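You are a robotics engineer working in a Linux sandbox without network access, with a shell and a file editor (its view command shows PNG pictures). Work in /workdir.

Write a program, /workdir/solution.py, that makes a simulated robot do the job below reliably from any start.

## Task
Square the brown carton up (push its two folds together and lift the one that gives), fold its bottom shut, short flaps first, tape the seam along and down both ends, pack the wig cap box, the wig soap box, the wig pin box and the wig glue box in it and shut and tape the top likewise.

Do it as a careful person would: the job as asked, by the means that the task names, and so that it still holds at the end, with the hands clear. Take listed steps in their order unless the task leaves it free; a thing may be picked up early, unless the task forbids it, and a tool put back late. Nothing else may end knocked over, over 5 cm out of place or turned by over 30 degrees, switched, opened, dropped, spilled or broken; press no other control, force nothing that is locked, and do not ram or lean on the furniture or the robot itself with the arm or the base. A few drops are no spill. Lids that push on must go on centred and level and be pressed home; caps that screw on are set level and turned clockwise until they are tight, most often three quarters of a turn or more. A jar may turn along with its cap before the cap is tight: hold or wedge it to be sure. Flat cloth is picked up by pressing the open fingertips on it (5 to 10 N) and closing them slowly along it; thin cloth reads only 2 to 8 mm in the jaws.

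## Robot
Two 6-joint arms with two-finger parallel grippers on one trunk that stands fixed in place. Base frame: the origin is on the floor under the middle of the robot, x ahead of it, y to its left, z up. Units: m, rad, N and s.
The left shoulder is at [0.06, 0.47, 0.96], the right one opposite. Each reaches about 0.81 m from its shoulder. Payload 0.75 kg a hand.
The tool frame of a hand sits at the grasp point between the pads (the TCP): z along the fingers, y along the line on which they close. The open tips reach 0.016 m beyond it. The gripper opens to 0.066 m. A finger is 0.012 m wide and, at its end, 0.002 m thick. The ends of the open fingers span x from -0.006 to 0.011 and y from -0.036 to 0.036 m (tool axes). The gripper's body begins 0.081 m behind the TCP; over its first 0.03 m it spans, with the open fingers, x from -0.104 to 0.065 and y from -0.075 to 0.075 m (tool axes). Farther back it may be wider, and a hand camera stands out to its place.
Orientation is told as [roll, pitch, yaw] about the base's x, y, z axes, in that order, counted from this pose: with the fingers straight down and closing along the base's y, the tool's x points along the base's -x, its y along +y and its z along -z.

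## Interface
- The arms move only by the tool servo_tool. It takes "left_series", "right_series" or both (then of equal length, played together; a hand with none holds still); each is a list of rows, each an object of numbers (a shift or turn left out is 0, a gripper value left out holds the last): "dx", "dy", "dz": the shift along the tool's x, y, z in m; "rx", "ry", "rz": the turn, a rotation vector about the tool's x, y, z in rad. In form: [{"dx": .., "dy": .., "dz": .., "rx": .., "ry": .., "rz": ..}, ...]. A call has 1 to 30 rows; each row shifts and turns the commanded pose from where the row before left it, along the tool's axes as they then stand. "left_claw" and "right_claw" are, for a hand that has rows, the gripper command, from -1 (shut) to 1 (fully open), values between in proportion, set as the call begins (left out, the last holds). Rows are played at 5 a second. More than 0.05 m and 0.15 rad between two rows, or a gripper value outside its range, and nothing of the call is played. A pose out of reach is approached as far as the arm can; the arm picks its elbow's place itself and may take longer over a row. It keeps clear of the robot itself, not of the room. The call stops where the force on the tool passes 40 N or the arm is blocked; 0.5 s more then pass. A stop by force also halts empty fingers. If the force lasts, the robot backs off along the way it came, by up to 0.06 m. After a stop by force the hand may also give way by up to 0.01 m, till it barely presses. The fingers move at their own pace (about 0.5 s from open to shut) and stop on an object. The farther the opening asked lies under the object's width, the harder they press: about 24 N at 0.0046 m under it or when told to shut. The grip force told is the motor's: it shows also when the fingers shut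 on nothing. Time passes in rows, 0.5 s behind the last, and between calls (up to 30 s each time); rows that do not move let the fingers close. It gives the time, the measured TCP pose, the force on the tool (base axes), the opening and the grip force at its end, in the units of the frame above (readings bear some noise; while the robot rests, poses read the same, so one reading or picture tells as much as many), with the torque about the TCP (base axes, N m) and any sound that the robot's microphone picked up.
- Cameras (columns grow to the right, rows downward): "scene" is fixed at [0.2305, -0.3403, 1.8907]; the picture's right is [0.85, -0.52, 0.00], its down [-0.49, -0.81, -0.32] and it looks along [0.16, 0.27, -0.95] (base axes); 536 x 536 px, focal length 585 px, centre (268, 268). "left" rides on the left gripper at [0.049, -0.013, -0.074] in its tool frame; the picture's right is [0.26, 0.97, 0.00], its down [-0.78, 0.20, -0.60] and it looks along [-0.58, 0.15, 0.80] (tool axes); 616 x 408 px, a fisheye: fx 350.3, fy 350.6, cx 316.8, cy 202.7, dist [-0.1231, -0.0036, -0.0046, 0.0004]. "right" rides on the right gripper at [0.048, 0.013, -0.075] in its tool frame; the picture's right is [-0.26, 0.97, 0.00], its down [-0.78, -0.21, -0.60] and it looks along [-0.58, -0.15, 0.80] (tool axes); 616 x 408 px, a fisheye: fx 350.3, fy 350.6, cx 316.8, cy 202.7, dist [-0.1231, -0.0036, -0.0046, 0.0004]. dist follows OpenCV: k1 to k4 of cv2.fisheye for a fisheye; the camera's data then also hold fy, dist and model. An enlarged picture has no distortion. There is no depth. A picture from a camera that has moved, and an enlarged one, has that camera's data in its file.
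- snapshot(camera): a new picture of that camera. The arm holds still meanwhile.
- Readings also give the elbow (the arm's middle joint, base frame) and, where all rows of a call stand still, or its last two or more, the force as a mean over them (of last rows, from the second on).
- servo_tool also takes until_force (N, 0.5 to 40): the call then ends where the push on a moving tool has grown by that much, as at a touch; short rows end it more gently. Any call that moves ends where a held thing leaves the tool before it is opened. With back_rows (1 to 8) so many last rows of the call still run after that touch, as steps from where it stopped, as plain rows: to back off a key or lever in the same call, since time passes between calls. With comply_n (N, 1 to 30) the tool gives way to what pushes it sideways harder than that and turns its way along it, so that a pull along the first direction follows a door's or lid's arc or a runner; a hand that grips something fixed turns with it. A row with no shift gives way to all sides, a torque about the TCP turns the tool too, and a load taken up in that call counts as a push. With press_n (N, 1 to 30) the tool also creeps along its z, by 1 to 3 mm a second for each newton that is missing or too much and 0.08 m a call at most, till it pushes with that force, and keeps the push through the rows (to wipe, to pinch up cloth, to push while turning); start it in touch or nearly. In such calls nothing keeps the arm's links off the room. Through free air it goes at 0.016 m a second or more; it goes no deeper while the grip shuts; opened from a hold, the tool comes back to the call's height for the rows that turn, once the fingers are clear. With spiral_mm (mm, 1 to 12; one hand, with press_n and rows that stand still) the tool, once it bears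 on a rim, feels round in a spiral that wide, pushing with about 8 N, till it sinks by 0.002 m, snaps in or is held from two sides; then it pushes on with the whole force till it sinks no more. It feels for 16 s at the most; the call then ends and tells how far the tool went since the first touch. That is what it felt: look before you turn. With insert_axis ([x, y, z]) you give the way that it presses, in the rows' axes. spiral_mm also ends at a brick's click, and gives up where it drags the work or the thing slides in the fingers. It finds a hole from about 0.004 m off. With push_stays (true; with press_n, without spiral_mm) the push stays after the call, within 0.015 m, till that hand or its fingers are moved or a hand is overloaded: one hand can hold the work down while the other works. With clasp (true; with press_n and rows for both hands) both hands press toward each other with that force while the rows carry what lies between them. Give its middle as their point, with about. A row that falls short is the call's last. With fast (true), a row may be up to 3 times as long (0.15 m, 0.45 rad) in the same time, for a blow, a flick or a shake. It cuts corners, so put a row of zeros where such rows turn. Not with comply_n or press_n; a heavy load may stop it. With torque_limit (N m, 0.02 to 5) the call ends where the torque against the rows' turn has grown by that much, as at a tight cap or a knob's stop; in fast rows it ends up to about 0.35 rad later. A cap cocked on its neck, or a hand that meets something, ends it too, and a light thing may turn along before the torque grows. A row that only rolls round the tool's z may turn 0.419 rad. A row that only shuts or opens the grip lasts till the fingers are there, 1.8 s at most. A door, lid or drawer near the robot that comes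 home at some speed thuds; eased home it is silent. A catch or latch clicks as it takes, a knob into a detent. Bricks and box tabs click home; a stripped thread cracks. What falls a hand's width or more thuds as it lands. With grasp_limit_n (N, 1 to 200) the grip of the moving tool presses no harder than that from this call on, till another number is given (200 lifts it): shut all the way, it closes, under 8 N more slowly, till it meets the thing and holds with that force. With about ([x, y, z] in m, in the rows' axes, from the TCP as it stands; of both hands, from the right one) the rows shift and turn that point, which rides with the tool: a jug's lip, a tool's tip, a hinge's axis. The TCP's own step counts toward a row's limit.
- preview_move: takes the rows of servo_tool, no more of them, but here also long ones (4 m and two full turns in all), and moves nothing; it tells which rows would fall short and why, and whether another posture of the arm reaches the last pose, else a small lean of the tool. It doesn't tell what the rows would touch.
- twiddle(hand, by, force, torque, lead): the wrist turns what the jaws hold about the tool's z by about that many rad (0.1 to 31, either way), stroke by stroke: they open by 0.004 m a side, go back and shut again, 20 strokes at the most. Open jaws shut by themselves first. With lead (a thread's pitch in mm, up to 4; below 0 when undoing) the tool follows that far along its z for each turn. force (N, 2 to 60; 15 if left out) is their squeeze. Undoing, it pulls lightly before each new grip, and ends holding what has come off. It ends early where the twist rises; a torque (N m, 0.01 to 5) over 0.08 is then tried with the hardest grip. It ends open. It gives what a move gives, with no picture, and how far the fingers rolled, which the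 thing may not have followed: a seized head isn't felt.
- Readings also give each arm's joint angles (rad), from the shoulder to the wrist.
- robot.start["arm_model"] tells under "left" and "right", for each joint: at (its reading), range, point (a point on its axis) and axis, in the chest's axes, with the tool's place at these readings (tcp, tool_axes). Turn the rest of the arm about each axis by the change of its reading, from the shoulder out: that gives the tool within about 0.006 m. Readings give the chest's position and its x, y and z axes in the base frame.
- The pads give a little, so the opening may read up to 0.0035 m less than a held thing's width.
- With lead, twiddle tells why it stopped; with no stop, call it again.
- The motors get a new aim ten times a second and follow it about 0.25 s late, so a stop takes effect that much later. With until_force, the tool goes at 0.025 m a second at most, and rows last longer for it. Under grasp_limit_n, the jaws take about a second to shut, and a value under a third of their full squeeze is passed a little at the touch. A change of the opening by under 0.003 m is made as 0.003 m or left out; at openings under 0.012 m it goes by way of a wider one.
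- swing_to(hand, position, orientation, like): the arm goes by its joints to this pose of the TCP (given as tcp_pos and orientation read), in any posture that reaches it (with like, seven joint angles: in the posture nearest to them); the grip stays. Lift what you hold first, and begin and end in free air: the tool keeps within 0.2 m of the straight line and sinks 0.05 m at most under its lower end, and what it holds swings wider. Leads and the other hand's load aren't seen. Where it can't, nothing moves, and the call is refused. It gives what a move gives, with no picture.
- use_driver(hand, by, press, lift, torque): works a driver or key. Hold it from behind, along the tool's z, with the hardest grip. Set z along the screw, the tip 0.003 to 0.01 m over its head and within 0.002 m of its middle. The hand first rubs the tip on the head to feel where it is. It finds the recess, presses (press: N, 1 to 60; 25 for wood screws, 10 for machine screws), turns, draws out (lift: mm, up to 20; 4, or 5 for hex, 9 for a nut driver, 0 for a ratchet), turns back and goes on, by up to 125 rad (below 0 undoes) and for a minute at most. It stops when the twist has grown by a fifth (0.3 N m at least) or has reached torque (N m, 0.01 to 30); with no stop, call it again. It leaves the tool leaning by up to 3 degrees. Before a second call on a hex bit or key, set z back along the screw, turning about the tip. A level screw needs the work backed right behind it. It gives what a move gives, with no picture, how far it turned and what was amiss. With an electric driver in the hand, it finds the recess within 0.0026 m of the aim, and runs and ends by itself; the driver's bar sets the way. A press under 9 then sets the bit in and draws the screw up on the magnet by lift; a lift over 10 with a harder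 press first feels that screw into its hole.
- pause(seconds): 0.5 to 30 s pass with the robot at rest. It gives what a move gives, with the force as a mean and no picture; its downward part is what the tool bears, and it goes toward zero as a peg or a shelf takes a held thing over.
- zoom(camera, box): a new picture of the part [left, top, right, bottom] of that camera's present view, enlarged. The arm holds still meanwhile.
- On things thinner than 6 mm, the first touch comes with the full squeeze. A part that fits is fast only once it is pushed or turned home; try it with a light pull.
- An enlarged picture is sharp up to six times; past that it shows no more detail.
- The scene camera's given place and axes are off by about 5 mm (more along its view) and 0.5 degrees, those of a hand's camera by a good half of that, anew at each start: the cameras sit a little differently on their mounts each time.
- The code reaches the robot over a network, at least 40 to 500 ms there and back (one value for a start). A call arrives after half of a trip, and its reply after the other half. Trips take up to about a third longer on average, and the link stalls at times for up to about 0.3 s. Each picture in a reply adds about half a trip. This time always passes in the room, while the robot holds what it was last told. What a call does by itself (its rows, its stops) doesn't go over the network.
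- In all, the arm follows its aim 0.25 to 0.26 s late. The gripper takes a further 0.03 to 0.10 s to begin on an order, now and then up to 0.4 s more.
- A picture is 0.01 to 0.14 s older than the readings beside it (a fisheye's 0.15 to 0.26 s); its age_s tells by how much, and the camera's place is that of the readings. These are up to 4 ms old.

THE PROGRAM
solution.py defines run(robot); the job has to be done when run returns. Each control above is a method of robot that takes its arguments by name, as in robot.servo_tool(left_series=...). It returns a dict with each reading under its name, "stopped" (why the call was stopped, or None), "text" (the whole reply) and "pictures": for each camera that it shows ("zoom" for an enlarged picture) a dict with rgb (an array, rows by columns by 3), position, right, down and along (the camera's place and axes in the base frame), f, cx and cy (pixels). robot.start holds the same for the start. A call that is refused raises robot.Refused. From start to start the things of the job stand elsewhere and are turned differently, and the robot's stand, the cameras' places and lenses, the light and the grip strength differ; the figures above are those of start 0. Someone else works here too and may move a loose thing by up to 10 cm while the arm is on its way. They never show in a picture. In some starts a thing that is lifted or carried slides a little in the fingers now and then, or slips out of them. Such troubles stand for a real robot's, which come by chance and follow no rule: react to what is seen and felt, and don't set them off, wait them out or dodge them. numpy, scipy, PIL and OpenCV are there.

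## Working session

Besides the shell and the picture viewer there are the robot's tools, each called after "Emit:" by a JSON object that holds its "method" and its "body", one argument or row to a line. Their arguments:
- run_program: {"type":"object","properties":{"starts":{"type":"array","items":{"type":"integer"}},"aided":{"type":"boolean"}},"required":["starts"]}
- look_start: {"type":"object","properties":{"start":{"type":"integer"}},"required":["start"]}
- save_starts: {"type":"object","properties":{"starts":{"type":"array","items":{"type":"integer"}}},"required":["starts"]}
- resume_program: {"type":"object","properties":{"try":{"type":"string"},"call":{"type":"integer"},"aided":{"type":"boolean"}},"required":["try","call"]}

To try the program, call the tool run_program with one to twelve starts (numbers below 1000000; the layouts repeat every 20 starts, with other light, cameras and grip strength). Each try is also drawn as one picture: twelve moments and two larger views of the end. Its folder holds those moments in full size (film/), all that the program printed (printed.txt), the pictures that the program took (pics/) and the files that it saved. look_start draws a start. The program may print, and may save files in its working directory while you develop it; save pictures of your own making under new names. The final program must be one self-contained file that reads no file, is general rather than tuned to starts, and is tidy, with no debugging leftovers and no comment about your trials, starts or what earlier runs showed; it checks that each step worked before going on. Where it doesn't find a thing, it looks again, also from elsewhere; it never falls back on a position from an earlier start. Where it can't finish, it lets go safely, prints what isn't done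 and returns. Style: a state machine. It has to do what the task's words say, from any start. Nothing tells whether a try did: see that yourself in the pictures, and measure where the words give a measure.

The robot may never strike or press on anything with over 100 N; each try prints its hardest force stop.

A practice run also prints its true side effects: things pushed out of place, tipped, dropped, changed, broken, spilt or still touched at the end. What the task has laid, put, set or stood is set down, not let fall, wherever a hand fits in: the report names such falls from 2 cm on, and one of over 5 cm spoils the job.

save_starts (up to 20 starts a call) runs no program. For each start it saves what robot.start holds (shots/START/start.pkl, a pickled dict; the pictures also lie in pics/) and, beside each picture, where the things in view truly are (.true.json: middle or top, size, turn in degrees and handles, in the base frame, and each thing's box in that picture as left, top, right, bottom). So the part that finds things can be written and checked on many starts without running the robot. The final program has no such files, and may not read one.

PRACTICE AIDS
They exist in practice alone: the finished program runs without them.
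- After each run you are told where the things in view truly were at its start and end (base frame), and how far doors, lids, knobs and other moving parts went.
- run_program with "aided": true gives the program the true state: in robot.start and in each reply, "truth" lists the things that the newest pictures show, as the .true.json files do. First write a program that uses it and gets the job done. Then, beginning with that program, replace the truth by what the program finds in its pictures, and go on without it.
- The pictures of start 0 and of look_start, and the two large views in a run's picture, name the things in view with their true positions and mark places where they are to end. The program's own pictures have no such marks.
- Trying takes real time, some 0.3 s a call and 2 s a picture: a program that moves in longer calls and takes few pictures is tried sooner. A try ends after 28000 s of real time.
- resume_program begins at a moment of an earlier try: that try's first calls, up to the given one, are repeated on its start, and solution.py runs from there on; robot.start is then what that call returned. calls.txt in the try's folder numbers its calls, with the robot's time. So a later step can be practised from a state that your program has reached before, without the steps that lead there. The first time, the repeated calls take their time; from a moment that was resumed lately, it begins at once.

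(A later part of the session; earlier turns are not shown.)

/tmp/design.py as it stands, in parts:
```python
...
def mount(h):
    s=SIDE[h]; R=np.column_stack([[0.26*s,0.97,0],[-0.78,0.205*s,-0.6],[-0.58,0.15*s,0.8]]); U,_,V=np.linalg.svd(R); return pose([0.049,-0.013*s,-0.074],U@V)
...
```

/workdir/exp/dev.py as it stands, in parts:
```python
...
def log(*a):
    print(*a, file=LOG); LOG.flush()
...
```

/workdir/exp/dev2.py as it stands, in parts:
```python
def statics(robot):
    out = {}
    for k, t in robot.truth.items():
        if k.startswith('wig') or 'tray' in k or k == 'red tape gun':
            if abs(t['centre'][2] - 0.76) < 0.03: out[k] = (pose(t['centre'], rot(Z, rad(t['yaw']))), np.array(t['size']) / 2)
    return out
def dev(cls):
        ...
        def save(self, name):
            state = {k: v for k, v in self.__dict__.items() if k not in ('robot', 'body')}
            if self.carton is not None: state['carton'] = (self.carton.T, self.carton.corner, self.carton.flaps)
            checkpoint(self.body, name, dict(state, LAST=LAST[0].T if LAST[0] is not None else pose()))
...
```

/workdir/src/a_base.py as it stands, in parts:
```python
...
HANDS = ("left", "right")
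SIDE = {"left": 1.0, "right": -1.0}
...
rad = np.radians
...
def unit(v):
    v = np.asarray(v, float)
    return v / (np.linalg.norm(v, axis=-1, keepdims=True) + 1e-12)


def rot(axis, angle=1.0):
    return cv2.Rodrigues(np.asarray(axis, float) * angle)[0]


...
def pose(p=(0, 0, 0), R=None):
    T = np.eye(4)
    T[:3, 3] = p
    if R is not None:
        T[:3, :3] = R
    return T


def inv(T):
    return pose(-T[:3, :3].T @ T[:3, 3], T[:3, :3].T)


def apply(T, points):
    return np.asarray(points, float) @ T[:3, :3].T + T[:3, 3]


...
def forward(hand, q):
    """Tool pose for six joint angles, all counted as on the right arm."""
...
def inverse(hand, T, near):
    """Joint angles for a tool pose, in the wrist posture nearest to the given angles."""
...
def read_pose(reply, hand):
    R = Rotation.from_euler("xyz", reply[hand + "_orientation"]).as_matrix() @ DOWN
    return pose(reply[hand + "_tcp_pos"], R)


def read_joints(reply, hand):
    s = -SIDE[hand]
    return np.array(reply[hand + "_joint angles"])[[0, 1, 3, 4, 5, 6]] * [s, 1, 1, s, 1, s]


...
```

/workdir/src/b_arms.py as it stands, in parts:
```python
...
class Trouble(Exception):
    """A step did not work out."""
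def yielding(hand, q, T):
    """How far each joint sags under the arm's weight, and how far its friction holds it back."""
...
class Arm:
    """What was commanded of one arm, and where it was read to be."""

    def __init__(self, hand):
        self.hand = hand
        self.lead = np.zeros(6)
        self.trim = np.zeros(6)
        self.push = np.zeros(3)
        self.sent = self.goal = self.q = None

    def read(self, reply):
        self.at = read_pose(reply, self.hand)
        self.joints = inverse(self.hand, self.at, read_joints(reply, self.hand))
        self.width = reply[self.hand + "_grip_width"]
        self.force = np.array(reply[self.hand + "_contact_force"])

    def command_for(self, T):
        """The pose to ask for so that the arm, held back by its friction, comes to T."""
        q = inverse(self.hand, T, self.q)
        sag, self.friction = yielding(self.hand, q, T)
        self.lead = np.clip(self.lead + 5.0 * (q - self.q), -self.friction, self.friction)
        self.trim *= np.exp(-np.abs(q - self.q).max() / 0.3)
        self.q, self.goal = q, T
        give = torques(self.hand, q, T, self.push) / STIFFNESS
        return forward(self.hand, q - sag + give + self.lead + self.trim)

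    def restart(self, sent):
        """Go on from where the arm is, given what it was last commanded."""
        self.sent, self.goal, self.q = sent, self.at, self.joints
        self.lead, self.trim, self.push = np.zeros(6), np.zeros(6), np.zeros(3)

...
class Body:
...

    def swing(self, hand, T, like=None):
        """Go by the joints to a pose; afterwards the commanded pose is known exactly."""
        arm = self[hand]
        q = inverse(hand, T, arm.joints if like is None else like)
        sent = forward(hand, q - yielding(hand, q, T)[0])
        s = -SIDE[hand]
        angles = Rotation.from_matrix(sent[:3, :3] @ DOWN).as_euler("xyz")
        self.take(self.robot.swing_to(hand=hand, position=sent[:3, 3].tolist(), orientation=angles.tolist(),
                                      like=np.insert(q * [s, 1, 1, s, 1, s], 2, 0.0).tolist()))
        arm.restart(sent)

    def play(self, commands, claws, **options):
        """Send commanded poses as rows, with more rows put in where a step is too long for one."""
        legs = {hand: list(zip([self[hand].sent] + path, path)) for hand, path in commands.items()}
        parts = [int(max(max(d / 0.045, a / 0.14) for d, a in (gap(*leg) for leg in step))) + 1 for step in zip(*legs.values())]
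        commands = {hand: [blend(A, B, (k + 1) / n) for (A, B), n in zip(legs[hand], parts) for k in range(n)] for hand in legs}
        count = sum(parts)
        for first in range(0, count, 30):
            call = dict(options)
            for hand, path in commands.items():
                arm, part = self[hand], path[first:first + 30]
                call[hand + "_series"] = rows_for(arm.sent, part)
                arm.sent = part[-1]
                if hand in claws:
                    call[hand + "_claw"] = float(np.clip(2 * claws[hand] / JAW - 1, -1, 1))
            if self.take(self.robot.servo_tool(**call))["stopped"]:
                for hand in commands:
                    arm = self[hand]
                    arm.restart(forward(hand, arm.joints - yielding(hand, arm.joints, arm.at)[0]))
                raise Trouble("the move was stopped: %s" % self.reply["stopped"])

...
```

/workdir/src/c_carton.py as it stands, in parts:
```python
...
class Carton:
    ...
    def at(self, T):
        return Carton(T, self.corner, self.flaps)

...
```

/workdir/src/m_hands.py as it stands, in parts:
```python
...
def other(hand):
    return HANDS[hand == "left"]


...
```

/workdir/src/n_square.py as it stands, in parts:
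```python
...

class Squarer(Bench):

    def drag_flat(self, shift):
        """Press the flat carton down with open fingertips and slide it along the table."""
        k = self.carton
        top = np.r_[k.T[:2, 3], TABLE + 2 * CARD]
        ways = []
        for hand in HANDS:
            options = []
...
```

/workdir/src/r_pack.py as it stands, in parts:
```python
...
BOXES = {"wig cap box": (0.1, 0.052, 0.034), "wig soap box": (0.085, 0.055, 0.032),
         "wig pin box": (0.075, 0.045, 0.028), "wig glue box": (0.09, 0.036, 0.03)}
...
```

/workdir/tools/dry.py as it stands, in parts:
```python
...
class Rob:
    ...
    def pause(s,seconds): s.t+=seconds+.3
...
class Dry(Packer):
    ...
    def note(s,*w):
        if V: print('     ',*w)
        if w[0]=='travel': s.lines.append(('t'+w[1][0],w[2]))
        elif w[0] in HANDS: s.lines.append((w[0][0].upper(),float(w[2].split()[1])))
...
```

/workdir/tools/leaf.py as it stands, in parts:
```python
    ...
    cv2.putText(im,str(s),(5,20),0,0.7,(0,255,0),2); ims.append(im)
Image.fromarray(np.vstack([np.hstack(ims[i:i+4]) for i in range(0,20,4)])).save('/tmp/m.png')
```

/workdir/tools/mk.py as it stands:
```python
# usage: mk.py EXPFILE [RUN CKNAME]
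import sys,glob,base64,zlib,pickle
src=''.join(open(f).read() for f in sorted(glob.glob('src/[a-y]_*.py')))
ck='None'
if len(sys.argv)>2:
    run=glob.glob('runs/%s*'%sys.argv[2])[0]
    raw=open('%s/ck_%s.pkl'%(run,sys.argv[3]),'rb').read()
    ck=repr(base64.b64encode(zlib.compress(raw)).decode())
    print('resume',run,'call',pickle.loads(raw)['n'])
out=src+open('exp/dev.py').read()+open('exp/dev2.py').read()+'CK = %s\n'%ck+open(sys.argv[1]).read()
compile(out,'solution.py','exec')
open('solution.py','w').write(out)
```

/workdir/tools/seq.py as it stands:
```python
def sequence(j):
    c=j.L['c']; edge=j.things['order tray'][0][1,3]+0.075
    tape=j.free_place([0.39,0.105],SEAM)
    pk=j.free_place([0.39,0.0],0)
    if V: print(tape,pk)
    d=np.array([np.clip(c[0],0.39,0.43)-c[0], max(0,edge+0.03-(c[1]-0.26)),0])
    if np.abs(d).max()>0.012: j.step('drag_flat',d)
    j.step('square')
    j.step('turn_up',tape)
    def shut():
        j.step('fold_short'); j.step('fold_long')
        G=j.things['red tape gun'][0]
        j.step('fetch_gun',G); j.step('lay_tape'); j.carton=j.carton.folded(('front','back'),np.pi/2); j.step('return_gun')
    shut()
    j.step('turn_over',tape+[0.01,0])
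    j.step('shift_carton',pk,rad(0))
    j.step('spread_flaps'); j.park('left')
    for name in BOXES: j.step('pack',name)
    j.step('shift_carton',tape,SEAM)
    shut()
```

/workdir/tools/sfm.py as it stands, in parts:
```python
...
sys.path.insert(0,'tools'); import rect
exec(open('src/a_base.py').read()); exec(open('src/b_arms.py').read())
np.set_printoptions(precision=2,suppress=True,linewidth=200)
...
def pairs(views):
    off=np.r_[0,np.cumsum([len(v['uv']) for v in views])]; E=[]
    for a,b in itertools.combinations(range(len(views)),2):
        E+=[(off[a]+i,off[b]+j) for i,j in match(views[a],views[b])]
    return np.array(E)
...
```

```bash
cd /workdir; python3 - <<'E'
s=open('src/b_arms.py').read()
s=s.replace('''    """What was commanded of one arm, and where it was read to be."""

    def __init__(self, hand):
        self.hand = hand
''','''    """What was commanded of one arm and where it is; errors holds its joints' offsets and those of its camera's mount."""

    def __init__(self, hand):
        self.hand = hand
        self.errors = np.zeros(12)
''')
s=s.replace('''        self.at = read_pose(reply, self.hand)
        self.joints = inverse(self.hand, self.at, read_joints(reply, self.hand))
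''','''        self.motors = inverse(self.hand, read_pose(reply, self.hand), read_joints(reply, self.hand))
        self.joints = self.motors + self.errors[:6]
        self.at = forward(self.hand, self.joints)
''')
s=s.replace('''    def command_for(self, T):''','''    def motors_for(self, q):
        """The angles to ask of the motors so that the joints come to rest at q."""
        return q - self.errors[:6] - yielding(self.hand, q, forward(self.hand, q))[0]

    def command_for(self, T):''')
s=s.replace("        sag, self.friction = yielding(self.hand, q, T)\n","        self.friction = yielding(self.hand, q, T)[1]\n")
s=s.replace("return forward(self.hand, q - sag + give + self.lead + self.trim)","return forward(self.hand, self.motors_for(q) + give + self.lead + self.trim)")
s=s.replace('''        q = inverse(hand, T, arm.joints if like is None else like)
        sent = forward(hand, q - yielding(hand, q, T)[0])
''','''        q = arm.motors_for(inverse(hand, T, arm.joints if like is None else like))
        sent = forward(hand, q)
''')
s=s.replace("arm.restart(forward(hand, arm.joints - yielding(hand, arm.joints, arm.at)[0]))","arm.restart(forward(hand, arm.motors_for(arm.joints)))")
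s=s.replace('''    def swing(self, hand, T, like=None):''','''    def correct(self, errors):
        """Reckon with these errors of the arms from now on."""
        for hand, arm in self.arms.items():
            arm.errors = errors[hand]
            arm.read(self.reply)
            arm.restart(arm.sent)

    def swing(self, hand, T, like=None):''')
open('src/b_arms.py','w').write(s)
E
cat > src/e_eyes.py <<'E'


# ---------------------------------------------------------------- pictures

class View:
    """A picture from a hand's camera, whose axes are the picture's right, its down and the line of sight."""

    def __init__(self, picture, arm):
        self.rgb, self.hand, self.motors, self.width = picture["rgb"], arm.hand, arm.motors, arm.width
        axes = Rotation.from_matrix(np.column_stack([picture[name] for name in ("right", "down", "along")])).as_matrix()
        self.mount = inv(forward(arm.hand, arm.motors)) @ pose(picture["position"], axes)
        self.focal = np.array([picture["f"], picture.get("fy", picture["f"])])
        self.centre = np.array([picture["cx"], picture["cy"]]) - 0.5
        self.angles = np.linspace(0, 1.25, 500)
        self.radii = self.angles * (1 + sum(k * self.angles ** (2 * i + 2) for i, k in enumerate(picture["dist"])))
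        self.T = self.placed(arm.errors)

    def placed(self, errors):
        return forward(self.hand, self.motors + errors[:6]) @ pose(errors[6:9], rot(errors[9:])) @ self.mount

    def pixels(self, points):
        """Column and row at which points show; far outside of the picture for those behind the camera."""
        local = (points - self.T[:3, 3]) @ self.T[:3, :3]
        aside = np.hypot(local[..., 0], local[..., 1]) + 1e-12
        radius = np.interp(np.arctan2(aside, local[..., 2]), self.angles, self.radii, right=9.0)
        return self.centre + self.focal * local[..., :2] * (radius / aside)[..., None]

    def rays(self, pixels):
        """The directions of pixels, in the camera's axes."""
        plane = (pixels - self.centre) / self.focal
        radius = np.linalg.norm(plane, axis=-1, keepdims=True) + 1e-12
        angle = np.interp(radius, self.radii, self.angles)
        return np.concatenate([plane / radius * np.sin(angle), np.cos(angle)], -1)


def read_out(picture, pixels):
    """A picture's values at a two-dimensional array of places; zero outside of it."""
    return cv2.remap(picture, pixels.astype(np.float32), None, cv2.INTER_LINEAR)


# ---------------------------------------------------------------- finding the arms' own errors

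USUAL_ERRORS = np.r_[rad([0.8, 0.6, 0.8, 2.5, 2.5, 3]), [0.003] * 3, [0.004] * 3]


def marks(view):
    """Distinct spots of a picture: their pixels, and descriptions to know them again by."""
    grey = cv2.resize(cv2.cvtColor(view.rgb, cv2.COLOR_RGB2GRAY), None, fx=2, fy=2, interpolation=cv2.INTER_CUBIC)
    spots, looks = cv2.SIFT_create(2000, contrastThreshold=0.02).detectAndCompute(grey, None)
    return np.array([spot.pt for spot in spots]) / 2 - 0.375, np.sqrt(looks / (looks.sum(1, keepdims=True) + 1e-6))


class Sightings:
    """Spots that show in two of some views, each with the numbers of these views and its rays from them."""

    def __init__(self, views, most=70):
        found, rows = [marks(view) for view in views], []
        for a, b in zip(*np.triu_indices(len(views), 1)):
            likeness = found[a][1] @ found[b][1].T
            best = likeness.argmax(1)
            second, first = np.partition(likeness, -2, axis=1)[:, -2:].T
            sure = (1 - first < 0.6 * (1 - second)) & (likeness.argmax(0)[best] == np.arange(len(best)))
            here, there = found[a][0][sure], found[b][0][best[sure]]
            picks = np.random.default_rng(0).permutation(np.flatnonzero(np.linalg.norm(here - there, axis=1) > 4))[:most]
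            rows.append(np.c_[np.tile([a, b], (len(picks), 1)), views[a].rays(here[picks]), views[b].rays(there[picks])])
        rows = np.concatenate(rows)
        self.views, self.pairs, self.rays = views, rows[:, :2].astype(int), rows[:, 2:].reshape(-1, 2, 3)

    def lines(self, errors):
        cameras = np.array([view.placed(errors[view.hand]) for view in self.views])[self.pairs]
        return cameras[..., :3, 3], np.einsum("npij,npj->npi", cameras[..., :3, :3], self.rays)

    def misses(self, errors):
        """The angle by which the two rays of each spot pass each other."""
        origins, rays = self.lines(errors)
        base = unit(origins[:, 1] - origins[:, 0])
        spread = (np.cross(rays, base[:, None]) ** 2).sum((1, 2))
        return (np.cross(rays[:, 0], rays[:, 1]) * base).sum(1) / np.sqrt(spread + 1e-4)

    def fit(self):
        """The errors of the arms that make the rays meet, and how many pairs of rays then do."""
        def named(values):
            return dict(zip(HANDS, values.reshape(2, -1) * USUAL_ERRORS))

        def cost(values, scale):
            miss = self.misses(named(values)) / scale
            return np.r_[0.5 * np.sign(miss) * np.sqrt(np.log1p(miss ** 2)), values]

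        values = np.zeros(2 * len(USUAL_ERRORS))
        for scale in (0.03, 0.008, 0.002, 0.001):
            values = least_squares(cost, values, args=(scale,), max_nfev=12).x
        return named(values), int((np.abs(self.misses(named(values))) < 0.002).sum())

    def points(self, errors):
        """Where the spots are, as far as their rays meet at a good angle."""
        origins, rays = self.lines(errors)
        normal = np.cross(rays[:, 0], rays[:, 1])
        far = (np.cross(origins[:, 1] - origins[:, 0], rays[:, 1]) * normal).sum(1) / (normal ** 2).sum(1)
        good = (np.abs(self.misses(errors)) < 0.002) & (np.linalg.norm(normal, axis=1) > 0.15) & (far > 0.1)
        return (origins[:, 0] + far[:, None] * rays[:, 0])[good]
E
cat > src/m_survey.py <<'E'


# ---------------------------------------------------------------- looking round

LOOKOUTS = np.array([(0.3, -0.5, 2.4, 0.1, 0.6, -0.7), (-0.2, -0.4, 2.5, 0.4, 1.1, -1.1), (-0.2, 0.3, 1.1, 0.3, 1.3, -1.8),
                     (1.2, -0.1, 2.2, -1.1, 1.4, -1.0), (0.8, -0.2, 2.0, -0.9, 0.8, -0.4), (1.2, -0.2, 2.2, -0.7, 0.8, 0.3),
                     (0.8, 0.1, 1.8, 0.1, 1.0, 0.2), (-0.15, -0.55, 1.9, 0, 1.3, 0)])


def mirrored(hand, q):
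    """A posture of the right arm, as the given arm takes it."""
    s = -SIDE[hand]
    return q * np.array([s, 1, 1, s, 1, s])


class Surveyor(Bench):

    def view(self, hand):
        return View(self.robot.snapshot(camera=hand)["pictures"][hand], self.body[hand])

    def calibrate(self):
        """Look over the table from many postures, and find the errors of the arms from what the pictures have in common."""
        views = [View(self.robot.start["pictures"][hand], self.body[hand]) for hand in HANDS]
        for hand in HANDS:
            for q in mirrored(hand, LOOKOUTS):
                self.body.swing(hand, forward(hand, q), q)
                self.robot.pause(seconds=0.5)
                views.append(self.view(hand))
        sightings = Sightings(views)
        errors, meeting = sightings.fit()
        self.note("calibrated", meeting, len(sightings.pairs), [(e * np.r_[[57.3] * 6, [1000] * 3, [57.3] * 3]).round(2) for e in errors.values()])
        if meeting < 500:
            raise Trouble("the pictures have too little in common to calibrate the arms by")
        self.body.correct(errors)
        for view in views:
            view.T = view.placed(errors[view.hand])
        return views, sightings.points(errors)
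E
sed -i 's/^class Squarer(Bench)/class Squarer(Surveyor)/' src/n_square.py
cat >> exp/dev2.py <<'E'
def dump_views(j, name, views, **more):
    pickle.dump(dict(views=[dict(v.__dict__) for v in views], truth=dict(j.robot.truth), fresh=list(j.robot.fresh), errors={h: j.body[h].errors for h in HANDS},
                     joints={h: (j.body[h].joints, j.body[h].width) for h in HANDS}, **more), open('v_%s.pkl' % name, 'wb'))
E
cat > exp/k2.py <<'E'
def run(robot):
    j = dev(Packer)(robot); b = j.body; r = j.robot
    t = time.process_time()
    views, points = j.calibrate(); log('cpu', time.process_time() - t, 't', r.t)
    r.snapshot(camera='scene')
    dump_views(j, 'cal', views, points=points)
    j.things = statics(r); j.save('cal')
E
python3 tools/mk.py exp/k2.py; sed -n 1,40p tools/dry.py
```

```text
# offline dry run of the motion plan: dry.py LAYOUT... ; V=1 for all notes
import sys,glob,pickle,time,os
exec(''.join(open(f).read() for f in sorted(glob.glob('/workdir/src/[a-dm-r]_*.py'))))
np.set_printoptions(precision=3,suppress=True,linewidth=200)
LAY=pickle.load(open('/workdir/tools/layouts.pkl','rb')); V=int(os.environ.get('V',0))
class Rob:
    class Refused(Exception): pass
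    t=0
    def pause(s,seconds): s.t+=seconds+.3
class DryBody(Body):
    def swing(self,hand,T,like=None):
        a=self[hand]; q=inverse(hand,T,a.joints if like is None else like)
        self.robot.t+=1+np.abs(q-a.joints).max()/0.9
        self.J.seen(hand,np.linspace(a.joints,q,12),'swing')
        a.at,a.joints=T,q; a.restart(T)
    def move(self,speed=0.12,claws=None,push=None,rows=1,**paths):
        self.tr={h:[] for h in HANDS}
        Body.move(self,speed,claws,push,rows,**paths)
    def play(self,commands,claws,**o):
        n=len(next(iter(commands.values()))); self.robot.t+=0.2*n+0.8*(1+(n-1)//30)
        for h in commands:
            a=self[h]; a.at,a.joints=a.goal,a.q
            if h in claws: a.width=claws[h]
            if TR[h]: self.J.seen(h,np.array(TR[h]),'move'); TR[h].clear()
    def settle(self,*a,**k): self.robot.t+=1.2
    def touch(self,hand,way,most,first=0,**k):
        self.robot.t+=4; return shifted(self[hand].goal,way*0.012)
TR={h:[] for h in HANDS}
_cf=Arm.command_for
def cf(self,T):
    r=_cf(self,T); TR[self.hand].append(self.q); return r
Arm.command_for=cf
def leaflet(a,b):
    a,b=np.r_[a,TABLE],np.r_[b,TABLE]; u=unit(a-b); n=np.cross(u,Z); up=n*0.5+Z*0.866
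    return pose((a+b)/2+0.1485*up,np.column_stack([u,up,np.cross(u,up)])),np.array([.21,.1485,.004])
class Dry(Packer):
    def __init__(s,n):
        L=LAY[n]; r=Rob(); r.start=L['start']; s.robot=r; s.body=DryBody(r); s.body.J=s; s.L=L
        s.things={k:(pose(c,rot(Z,rad(y))),np.array(z)/2) for k,(c,y,z) in L['things'].items()}
        s.things['leaflet']=leaflet(*L['leaf']); s.loads={h:np.zeros((0,4)) for h in HANDS}
```

Emit:
{"method": "run_program", "body": {
  "starts": [9,3],
  "aided": true
}}

```text
start 9: the program ran to its end; ended at 65 s after 49 calls; force stops 0; side effects: none; picture: runs/083_start9/film.png
truly, at the start (base frame, m): brown carton middle [0.4, 0.165, 0.742], turned -90.0 degrees; wig cap box middle [0.278, -0.202, 0.761], turned -97.0 degrees; brown carton inside top [0.355, 0.165, 0.818], turned -90.0 degrees; wig soap box middle [0.364, -0.209, 0.76], turned -95.0 degrees; wig pin box middle [0.446, -0.216, 0.758], turned -94.0 degrees; wig glue box middle [0.517, -0.222, 0.759], turned -92.0 degrees; brown carton left bottom flap middle [0.315, 0.2, 0.748], turned to 0.0 degrees (shut 90.0, open 0.0); brown carton front bottom flap middle [0.311, 0.165, 0.742], turned to 0.0 degrees (shut 90.0, open 0.0); brown carton left wall middle [0.4, 0.2, 0.748], turned to 2.0 degrees (shut 90.0, open 0.0); brown carton back bottom flap middle [0.311, 0.015, 0.751], turned to 0.0 degrees (shut 90.0, open 0.0); order tray middle [0.398, -0.212, 0.745], turned -95.0 degrees; brown carton back wall middle [0.4, 0.015, 0.751], turned to 178.0 degrees (shut 90.0, open 0.0); brown carton left top flap middle [0.485, 0.2, 0.748], turned to 0.0 degrees (shut 90.0, open 0.0); brown carton front top flap middle [0.489, 0.165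, 0.742], turned to 0.0 degrees (shut 90.0, open 0.0); brown carton back top flap middle [0.489, 0.015, 0.751], turned to 0.0 degrees (shut 90.0, open 0.0); red tape gun middle [0.401, 0.418, 0.773], turned -4.0 degrees
truly, at the end (base frame, m): brown carton middle [0.4, 0.165, 0.742], turned -90.0 degrees; wig cap box middle [0.278, -0.202, 0.761], turned -97.0 degrees; brown carton inside top [0.355, 0.165, 0.818], turned -90.0 degrees; wig soap box middle [0.364, -0.209, 0.76], turned -95.0 degrees; wig pin box middle [0.446, -0.216, 0.758], turned -94.0 degrees; wig glue box middle [0.517, -0.222, 0.759], turned -92.0 degrees; red tape gun middle [0.401, 0.418, 0.773], turned -4.0 degrees; packing tray middle [0.406, 0.418, 0.745], turned -94.0 degrees
truly, parts that move: brown carton left bottom flap turns from 90 (shut) to 0 (open) degrees: 0 at the start, 0 to 0 on the way, 0 at the end; brown carton front bottom flap turns from 90 (shut) to 0 (open) degrees: 0 at the start, 0 to 0 on the way, 0 at the end; brown carton left wall turns from 90 (shut) to 0 (open) degrees: 2 at the start, 2 to 2 on the way, 2 at the end; brown carton back bottom flap turns from 90 (shut) to 0 (open) degrees: 0 at the start, 0 to 0 on the way, 0 at the end; brown carton back wall turns from 90 (shut) to 0 (open) degrees: 178 at the start, 178 to 178 on the way, 178 at the end; brown carton left top flap turns from 90 (shut) to 0 (open) degrees: 0 at the start, 0 to 0 on the way, 0 at the end; brown carton front top flap turns from 90 (shut) to 0 (open) degrees: 0 at the start, 0 to 0 on the way, 0 at the end; brown carton back top flap turns from 90 (shut) to 0 (open) degrees: 0 at the start, 0 to 0 on the way, 0 at the end

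start 3: the program ran to its end; ended at 61 s after 49 calls; force stops 0; side effects: none; picture: runs/083_start3/film.png
truly, at the start (base frame, m): brown carton middle [0.5, 0.265, 0.742], turned -90.0 degrees; wig cap box middle [0.386, -0.088, 0.761], turned -92.0 degrees; brown carton inside top [0.456, 0.265, 0.818], turned -90.0 degrees; wig soap box middle [0.472, -0.087, 0.76], turned -90.0 degrees; wig pin box middle [0.554, -0.087, 0.758], turned -89.0 degrees; wig glue box middle [0.626, -0.086, 0.759], turned -87.0 degrees; order tray middle [0.506, -0.087, 0.745], turned -90.0 degrees; brown carton right bottom flap middle [0.415, 0.08, 0.744], turned to -0.0 degrees (shut 90.0, open 0.0); brown carton left bottom flap middle [0.415, 0.3, 0.748], turned to 0.0 degrees (shut 90.0, open 0.0); brown carton back bottom flap middle [0.411, 0.115, 0.751], turned to 0.0 degrees (shut 90.0, open 0.0); brown carton front bottom flap middle [0.411, 0.265, 0.742], turned to 0.0 degrees (shut 90.0, open 0.0); brown carton left wall middle [0.5, 0.3, 0.748], turned to 2.0 degrees (shut 90.0, open 0.0); brown carton back wall middle [0.5, 0.115, 0.751], turned to 178.0 degrees (shut 90.0, open 0.0); brown carton left top flap middle [0.585, 0.3, 0.748], turned to 0.0 degrees (shut 90.0, open 0.0); brown carton back top flap middle [0.589, 0.115, 0.751], turned to 0.0 degrees (shut 90.0, open 0.0); brown carton front top flap middle [0.589, 0.265, 0.742], turned to 0.0 degrees (shut 90.0, open 0.0)
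truly, at the end (base frame, m): brown carton middle [0.5, 0.265, 0.742], turned -90.0 degrees; wig cap box middle [0.386, -0.088, 0.761], turned -92.0 degrees; brown carton inside top [0.456, 0.265, 0.818], turned -90.0 degrees; wig soap box middle [0.472, -0.087, 0.76], turned -90.0 degrees; wig pin box middle [0.554, -0.087, 0.758], turned -89.0 degrees; wig glue box middle [0.626, -0.086, 0.759], turned -87.0 degrees; red tape gun middle [0.502, 0.509, 0.773], turned -2.0 degrees; packing tray middle [0.506, 0.508, 0.745], turned -92.0 degrees; brown carton left bottom flap middle [0.415, 0.3, 0.748], turned to 0.0 degrees (shut 90.0, open 0.0)
truly, parts that move: brown carton right bottom flap turns from 90 (shut) to 0 (open) degrees: -0 at the start, -0 to -0 on the way, -0 at the end; brown carton left bottom flap turns from 90 (shut) to 0 (open) degrees: 0 at the start, 0 to 0 on the way, 0 at the end; brown carton back bottom flap turns from 90 (shut) to 0 (open) degrees: 0 at the start, 0 to 0 on the way, 0 at the end; brown carton front bottom flap turns from 90 (shut) to 0 (open) degrees: 0 at the start, 0 to 0 on the way, 0 at the end; brown carton left wall turns from 90 (shut) to 0 (open) degrees: 2 at the start, 2 to 2 on the way, 2 at the end; brown carton back wall turns from 90 (shut) to 0 (open) degrees: 178 at the start, 178 to 178 on the way, 178 at the end; brown carton left top flap turns from 90 (shut) to 0 (open) degrees: 0 at the start, 0 to 0 on the way, 0 at the end; brown carton back top flap turns from 90 (shut) to 0 (open) degrees: 0 at the start, 0 to 0 on the way, 0 at the end
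```

```bash
cd /workdir; cat runs/083_start9/log.txt runs/083_start3/log.txt | cut -c1-300; cp runs/083_start9/v_cal.pkl keep/cal_9.pkl; cp runs/083_start3/v_cal.pkl keep/cal_3.pkl
cat > tools/off.py <<'E'
# offline access to the sources and to dumped views
import sys,glob,pickle,time
exec(''.join(open(f).read() for f in sorted(glob.glob('/workdir/src/[a-y]_*.py'))))
np.set_printoptions(precision=3,suppress=True,linewidth=200)
def load(p):
    d=pickle.load(open(p,'rb')); vs=[]
    for s in d['views']:
        v=View.__new__(View); v.__dict__.update(s); vs.append(v)
    d['views']=vs; d['truth']={k.replace('brown carton ',''):t for k,t in d['truth'].items()}; return d
def save(im,p='/tmp/m.png'): cv2.imwrite(p,np.ascontiguousarray(im[...,::-1]) if im.ndim==3 else im)
def tile(ims,c):
    ims=list(ims)+[np.zeros_like(ims[0])]*(-len(ims)%c); return np.vstack([np.hstack(ims[i:i+c]) for i in range(0,len(ims),c)])
E
cat > /tmp/t.py <<'E'
exec(open('tools/off.py').read())
out=[]
for n in (9,3):
    d=load('keep/cal_%d.pkl'%n); c=np.array(d['truth']['left wall']['centre'])-[0,0.035,0]
    xs,ys=np.arange(0.75,0.18,-0.001),np.arange(0.65,-0.35,-0.001)
    P=np.stack(np.broadcast_arrays(xs[:,None],ys[None],0.75),-1)
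    S=np.array([read_out(v.rgb,v.pixels(P)).astype(np.float32) for v in d['views']]); ok=(S[...,0]-S[...,2]>25)|(S.max(-1)>110)
    S[~ok]=np.nan; im=np.nan_to_num(np.nanmedian(S,0)).astype(np.uint8); im=cv2.resize(im,None,fx=1.6,fy=1.6,interpolation=cv2.INTER_CUBIC)
    def px(x,y): return int(((0.65-y)/0.001+.5)*1.6),int(((0.75-x)/0.001+.5)*1.6)
    for x in (-0.1265,-0.0505,0.0505,0.1265):
        for y in (0.11,-0.04,-0.26): cv2.circle(im,px(c[0]+x,c[1]+y),2,(0,0,255),-1)
    for p in d['points'][::2]:
        if p[2]>0.8: cv2.circle(im,px(*p[:2]),1,(0,160,0),-1)
    out.append(im)
save(np.vstack(out))
E
python3 /tmp/t.py 2>/dev/null
```

```text
    calibrated 4293 8890 [array([ 0.78, -0.09,  0.02, -2.48, -0.24, -3.  , -0.89, -0.05, -1.14, -0.  , -0.06, -0.02]), array([ 0.78,  0.63, -0.7 , -2.2 ,  0.15, -2.34, -2.79,  3.26,  4.3 , -0.1 , -0.26, -0.01])]
cpu 11.37617697 t 53.4
== checkpoint cal 49
    calibrated 2879 7639 [array([-0.12, -0.05,  0.39,  0.13,  0.75, -1.74, -4.87,  2.43,  4.73,  0.06,  0.32, -0.01]), array([ 0.06,  0.14,  0.17, -0.37,  1.44, -2.78, -1.92,  0.62,  1.67,  0.1 , -0.04, -0.02])]
cpu 12.593096243 t 48.7
== checkpoint cal 49
```

View /tmp/m.png

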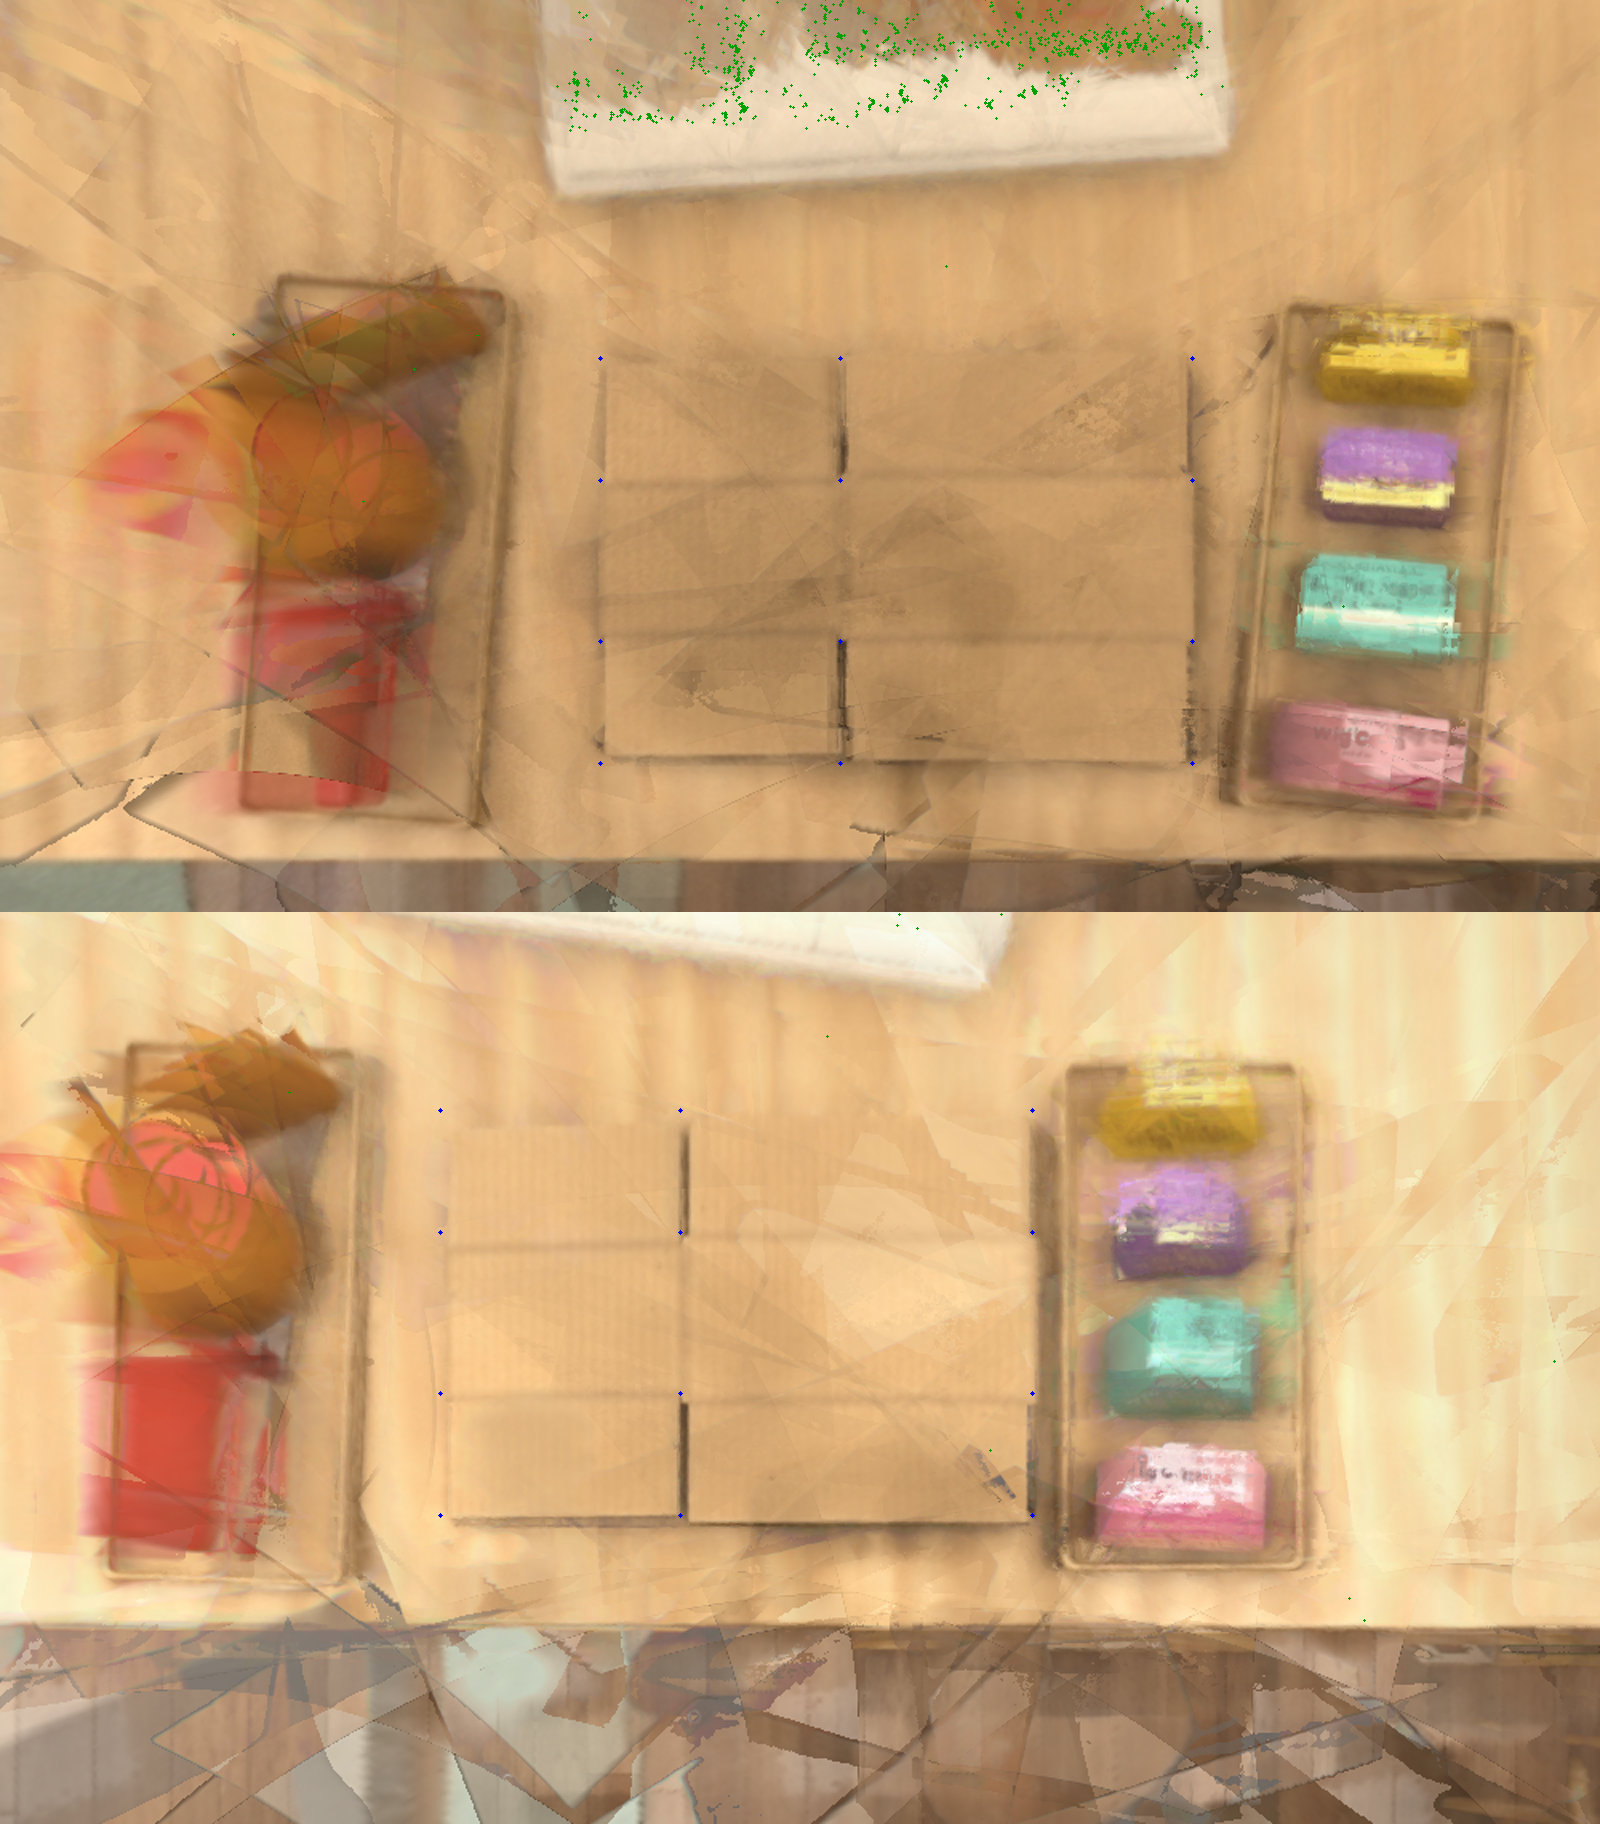

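```bash
cd /workdir; cat > /tmp/t.py <<'E'
exec(open('tools/off.py').read())
for n in (9,3):
    d=load('keep/cal_%d.pkl'%n); P=d['points']; print(n,len(P))
    for k in BOXES:
        t=d['truth'][k]; L=apply(inv(pose(t['centre'],rot(Z,rad(t['yaw'])))),P); h=np.array(t['size'])/2
        m=(np.abs(L[:,:2])<h[:2]-0.006).all(1)&(np.abs(L[:,2]-h[2])<0.015); print(k,m.sum(),np.percentile(L[m,2]-h[2],[25,50,75])*1000 if m.any() else '')
    S=Sightings(d['views'],400); e=d['errors']; miss=np.abs(S.misses(e)); print(len(miss),[(miss<t).mean().round(2) for t in (0.001,0.002,0.004,0.01,0.05)])
    N=np.zeros((18,18),int); np.add.at(N,tuple(S.pairs[miss<0.002].T),1); print(N+N.T)
    e2,m=S.fit(); print(m,[((e2[h]-e[h])*np.r_[[57.3]*6,[1000]*3,[57.3]*3]).round(2) for h in HANDS])
save(tile([v.rgb[::2,::2] for v in d['views']],6))
E
python3 /tmp/t.py
```

```text
9 3858
wig cap box 6 [0.201 0.608 0.766]
wig soap box 87 [-0.618 -0.01   0.963]
wig pin box 122 [-1.113 -0.162  0.615]
wig glue box 20 [-1.192 -0.197  0.662]
12549 [np.float64(0.39), np.float64(0.54), np.float64(0.61), np.float64(0.64), np.float64(0.7)]
[[  0  18  65  65   9 133  68  73  87  19  12  19   0  24  26  36  53   0]
 [ 18   0  14   3   1  20  23  26  68   3  67  28   2 164  65  69 121   6]
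 [ 65  14   0  88  22  98 174 146  57  63  50  21  14  16  58  62  50  13]
 [ 65   3  88   0   5  72  58  52  37  24  25  13  15   9  36  40  30   7]
 [  9   1  22   5   0   3  77  69   7  55  24  20  19  20  26  17  29   5]
 [133  20  98  72   3   0  82  86  87  16  19  10   9  22  36  48  52   7]
 [ 68  23 174  58  77  82   0 183  81  43  54  29  10  35  84  62  71   8]
 [ 73  26 146  52  69  86 183   0  90  40  41  29   3  31  67 113  93  16]
 [ 87  68  57  37   7  87  81  90   0   5  35  35   3  43  51  77  96   4]
 [ 19   3  63  24  55  16  43  40   5   0  43   7  15  10  37  30  21   3]
 [ 12  67  50  25  24  19  54  41  35  43   0  82  17  96 158 138  93  26]
 [ 19  28  21  13  20  10  29  29  35   7  82   0   4  45  36  45  45   2]
 [  0   2  14  15  19   9  10   3   3  15  17   4   0   0  20  10   0  15]
 [ 24 164  16   9  20  22  35  31  43  10  96  45   0   0  79  69 132   7]
 [ 26  65  58  36  26  36  84  67  51  37 158  36  20  79   0 121 118   7]
 [ 36  69  62  40  17  48  62 113  77  30 138  45  10  69 121   0 146   8]
 [ 53 121  50  30  29  52  71  93  96  21  93  45   0 132 118 146   0   2]
 [  0   6  13   7   5   7   8  16   4   3  26   2  15   7   7   8   2   0]]
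6799 [array([ 0.02, -0.  ,  0.01, -0.  , -0.01, -0.  ,  0.1 , -0.15,  0.27, -0.02, -0.02,  0.  ]), array([ 0.  ,  0.03, -0.03, -0.  ,  0.01, -0.  , -0.11, -0.04, -0.07, -0.01,  0.01, -0.  ])]
3 2221
wig cap box 71 [-1.629 -1.137 -0.143]
wig soap box 20 [-1.17  -0.434  0.01 ]
wig pin box 25 [-2.01  -0.845 -0.537]
wig glue box 29 [-1.324 -0.672  0.862]
9321 [np.float64(0.32), np.float64(0.43), np.float64(0.48), np.float64(0.51), np.float64(0.58)]
[[  0  14  74  48  60 181  98  67  41  21   4   7   2   4   2  12  17   0]
 [ 14   0   5   6   4  16  22  18  41   5  13  12   1  38   5  20  78   5]
 [ 74   5   0  45  68  83 129 100  48  38   9   5   0   7   8  12  24   7]
 [ 48   6  45   0  28  54  35  30  40  10   0   6   0   3   2  11  17   1]
 [ 60   4  68  28   0  44 104  68  18  38  15  21   2  17  18  17  27   1]
 [181  16  83  54  44   0  98  55  74  20   5   4   1   1   5   7  17   0]
 [ 98  22 129  35 104  98   0 173  86  26  10  14   0  12  15  16  35   5]
 [ 67  18 100  30  68  55 173   0  92  18  19  25   2  20  17  38  57  10]
 [ 41  41  48  40  18  74  86  92   0   8   9   3   0  10   1   8  17   3]
 [ 21   5  38  10  38  20  26  18   8   0  17   4   2  11   9  11  15   1]
 [  4  13   9   0  15   5  10  19   9  17   0  71   5  11  64  96  50  23]
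 [  7  12   5   6  21   4  14  25   3   4  71   0   7  23  28  36  40   1]
 [  2   1   0   0   2   1   0   2   0   2   5   7   0   1  16  17   2   9]
 [  4  38   7   3  17   1  12  20  10  11  11  23   1   0  12  17  19   1]
 [  2   5   8   2  18   5  15  17   1   9  64  28  16  12   0  61  44   8]
 [ 12  20  12  11  17   7  16  38   8  11  96  36  17  17  61   0  93   5]
 [ 17  78  24  17  27  17  35  57  17  15  50  40   2  19  44  93   0   1]
 [  0   5   7   1   1   0   5  10   3   1  23   1   9   1   8   5   1   0]]
4015 [array([-0.01, -0.01,  0.  ,  0.  ,  0.  , -0.01, -0.04,  0.05, -0.02,  0.01,  0.  ,  0.  ]), array([-0.01, -0.01,  0.01, -0.  , -0.  ,  0.  , -0.01,  0.  ,  0.05,  0.  , -0.01,  0.  ])]
```

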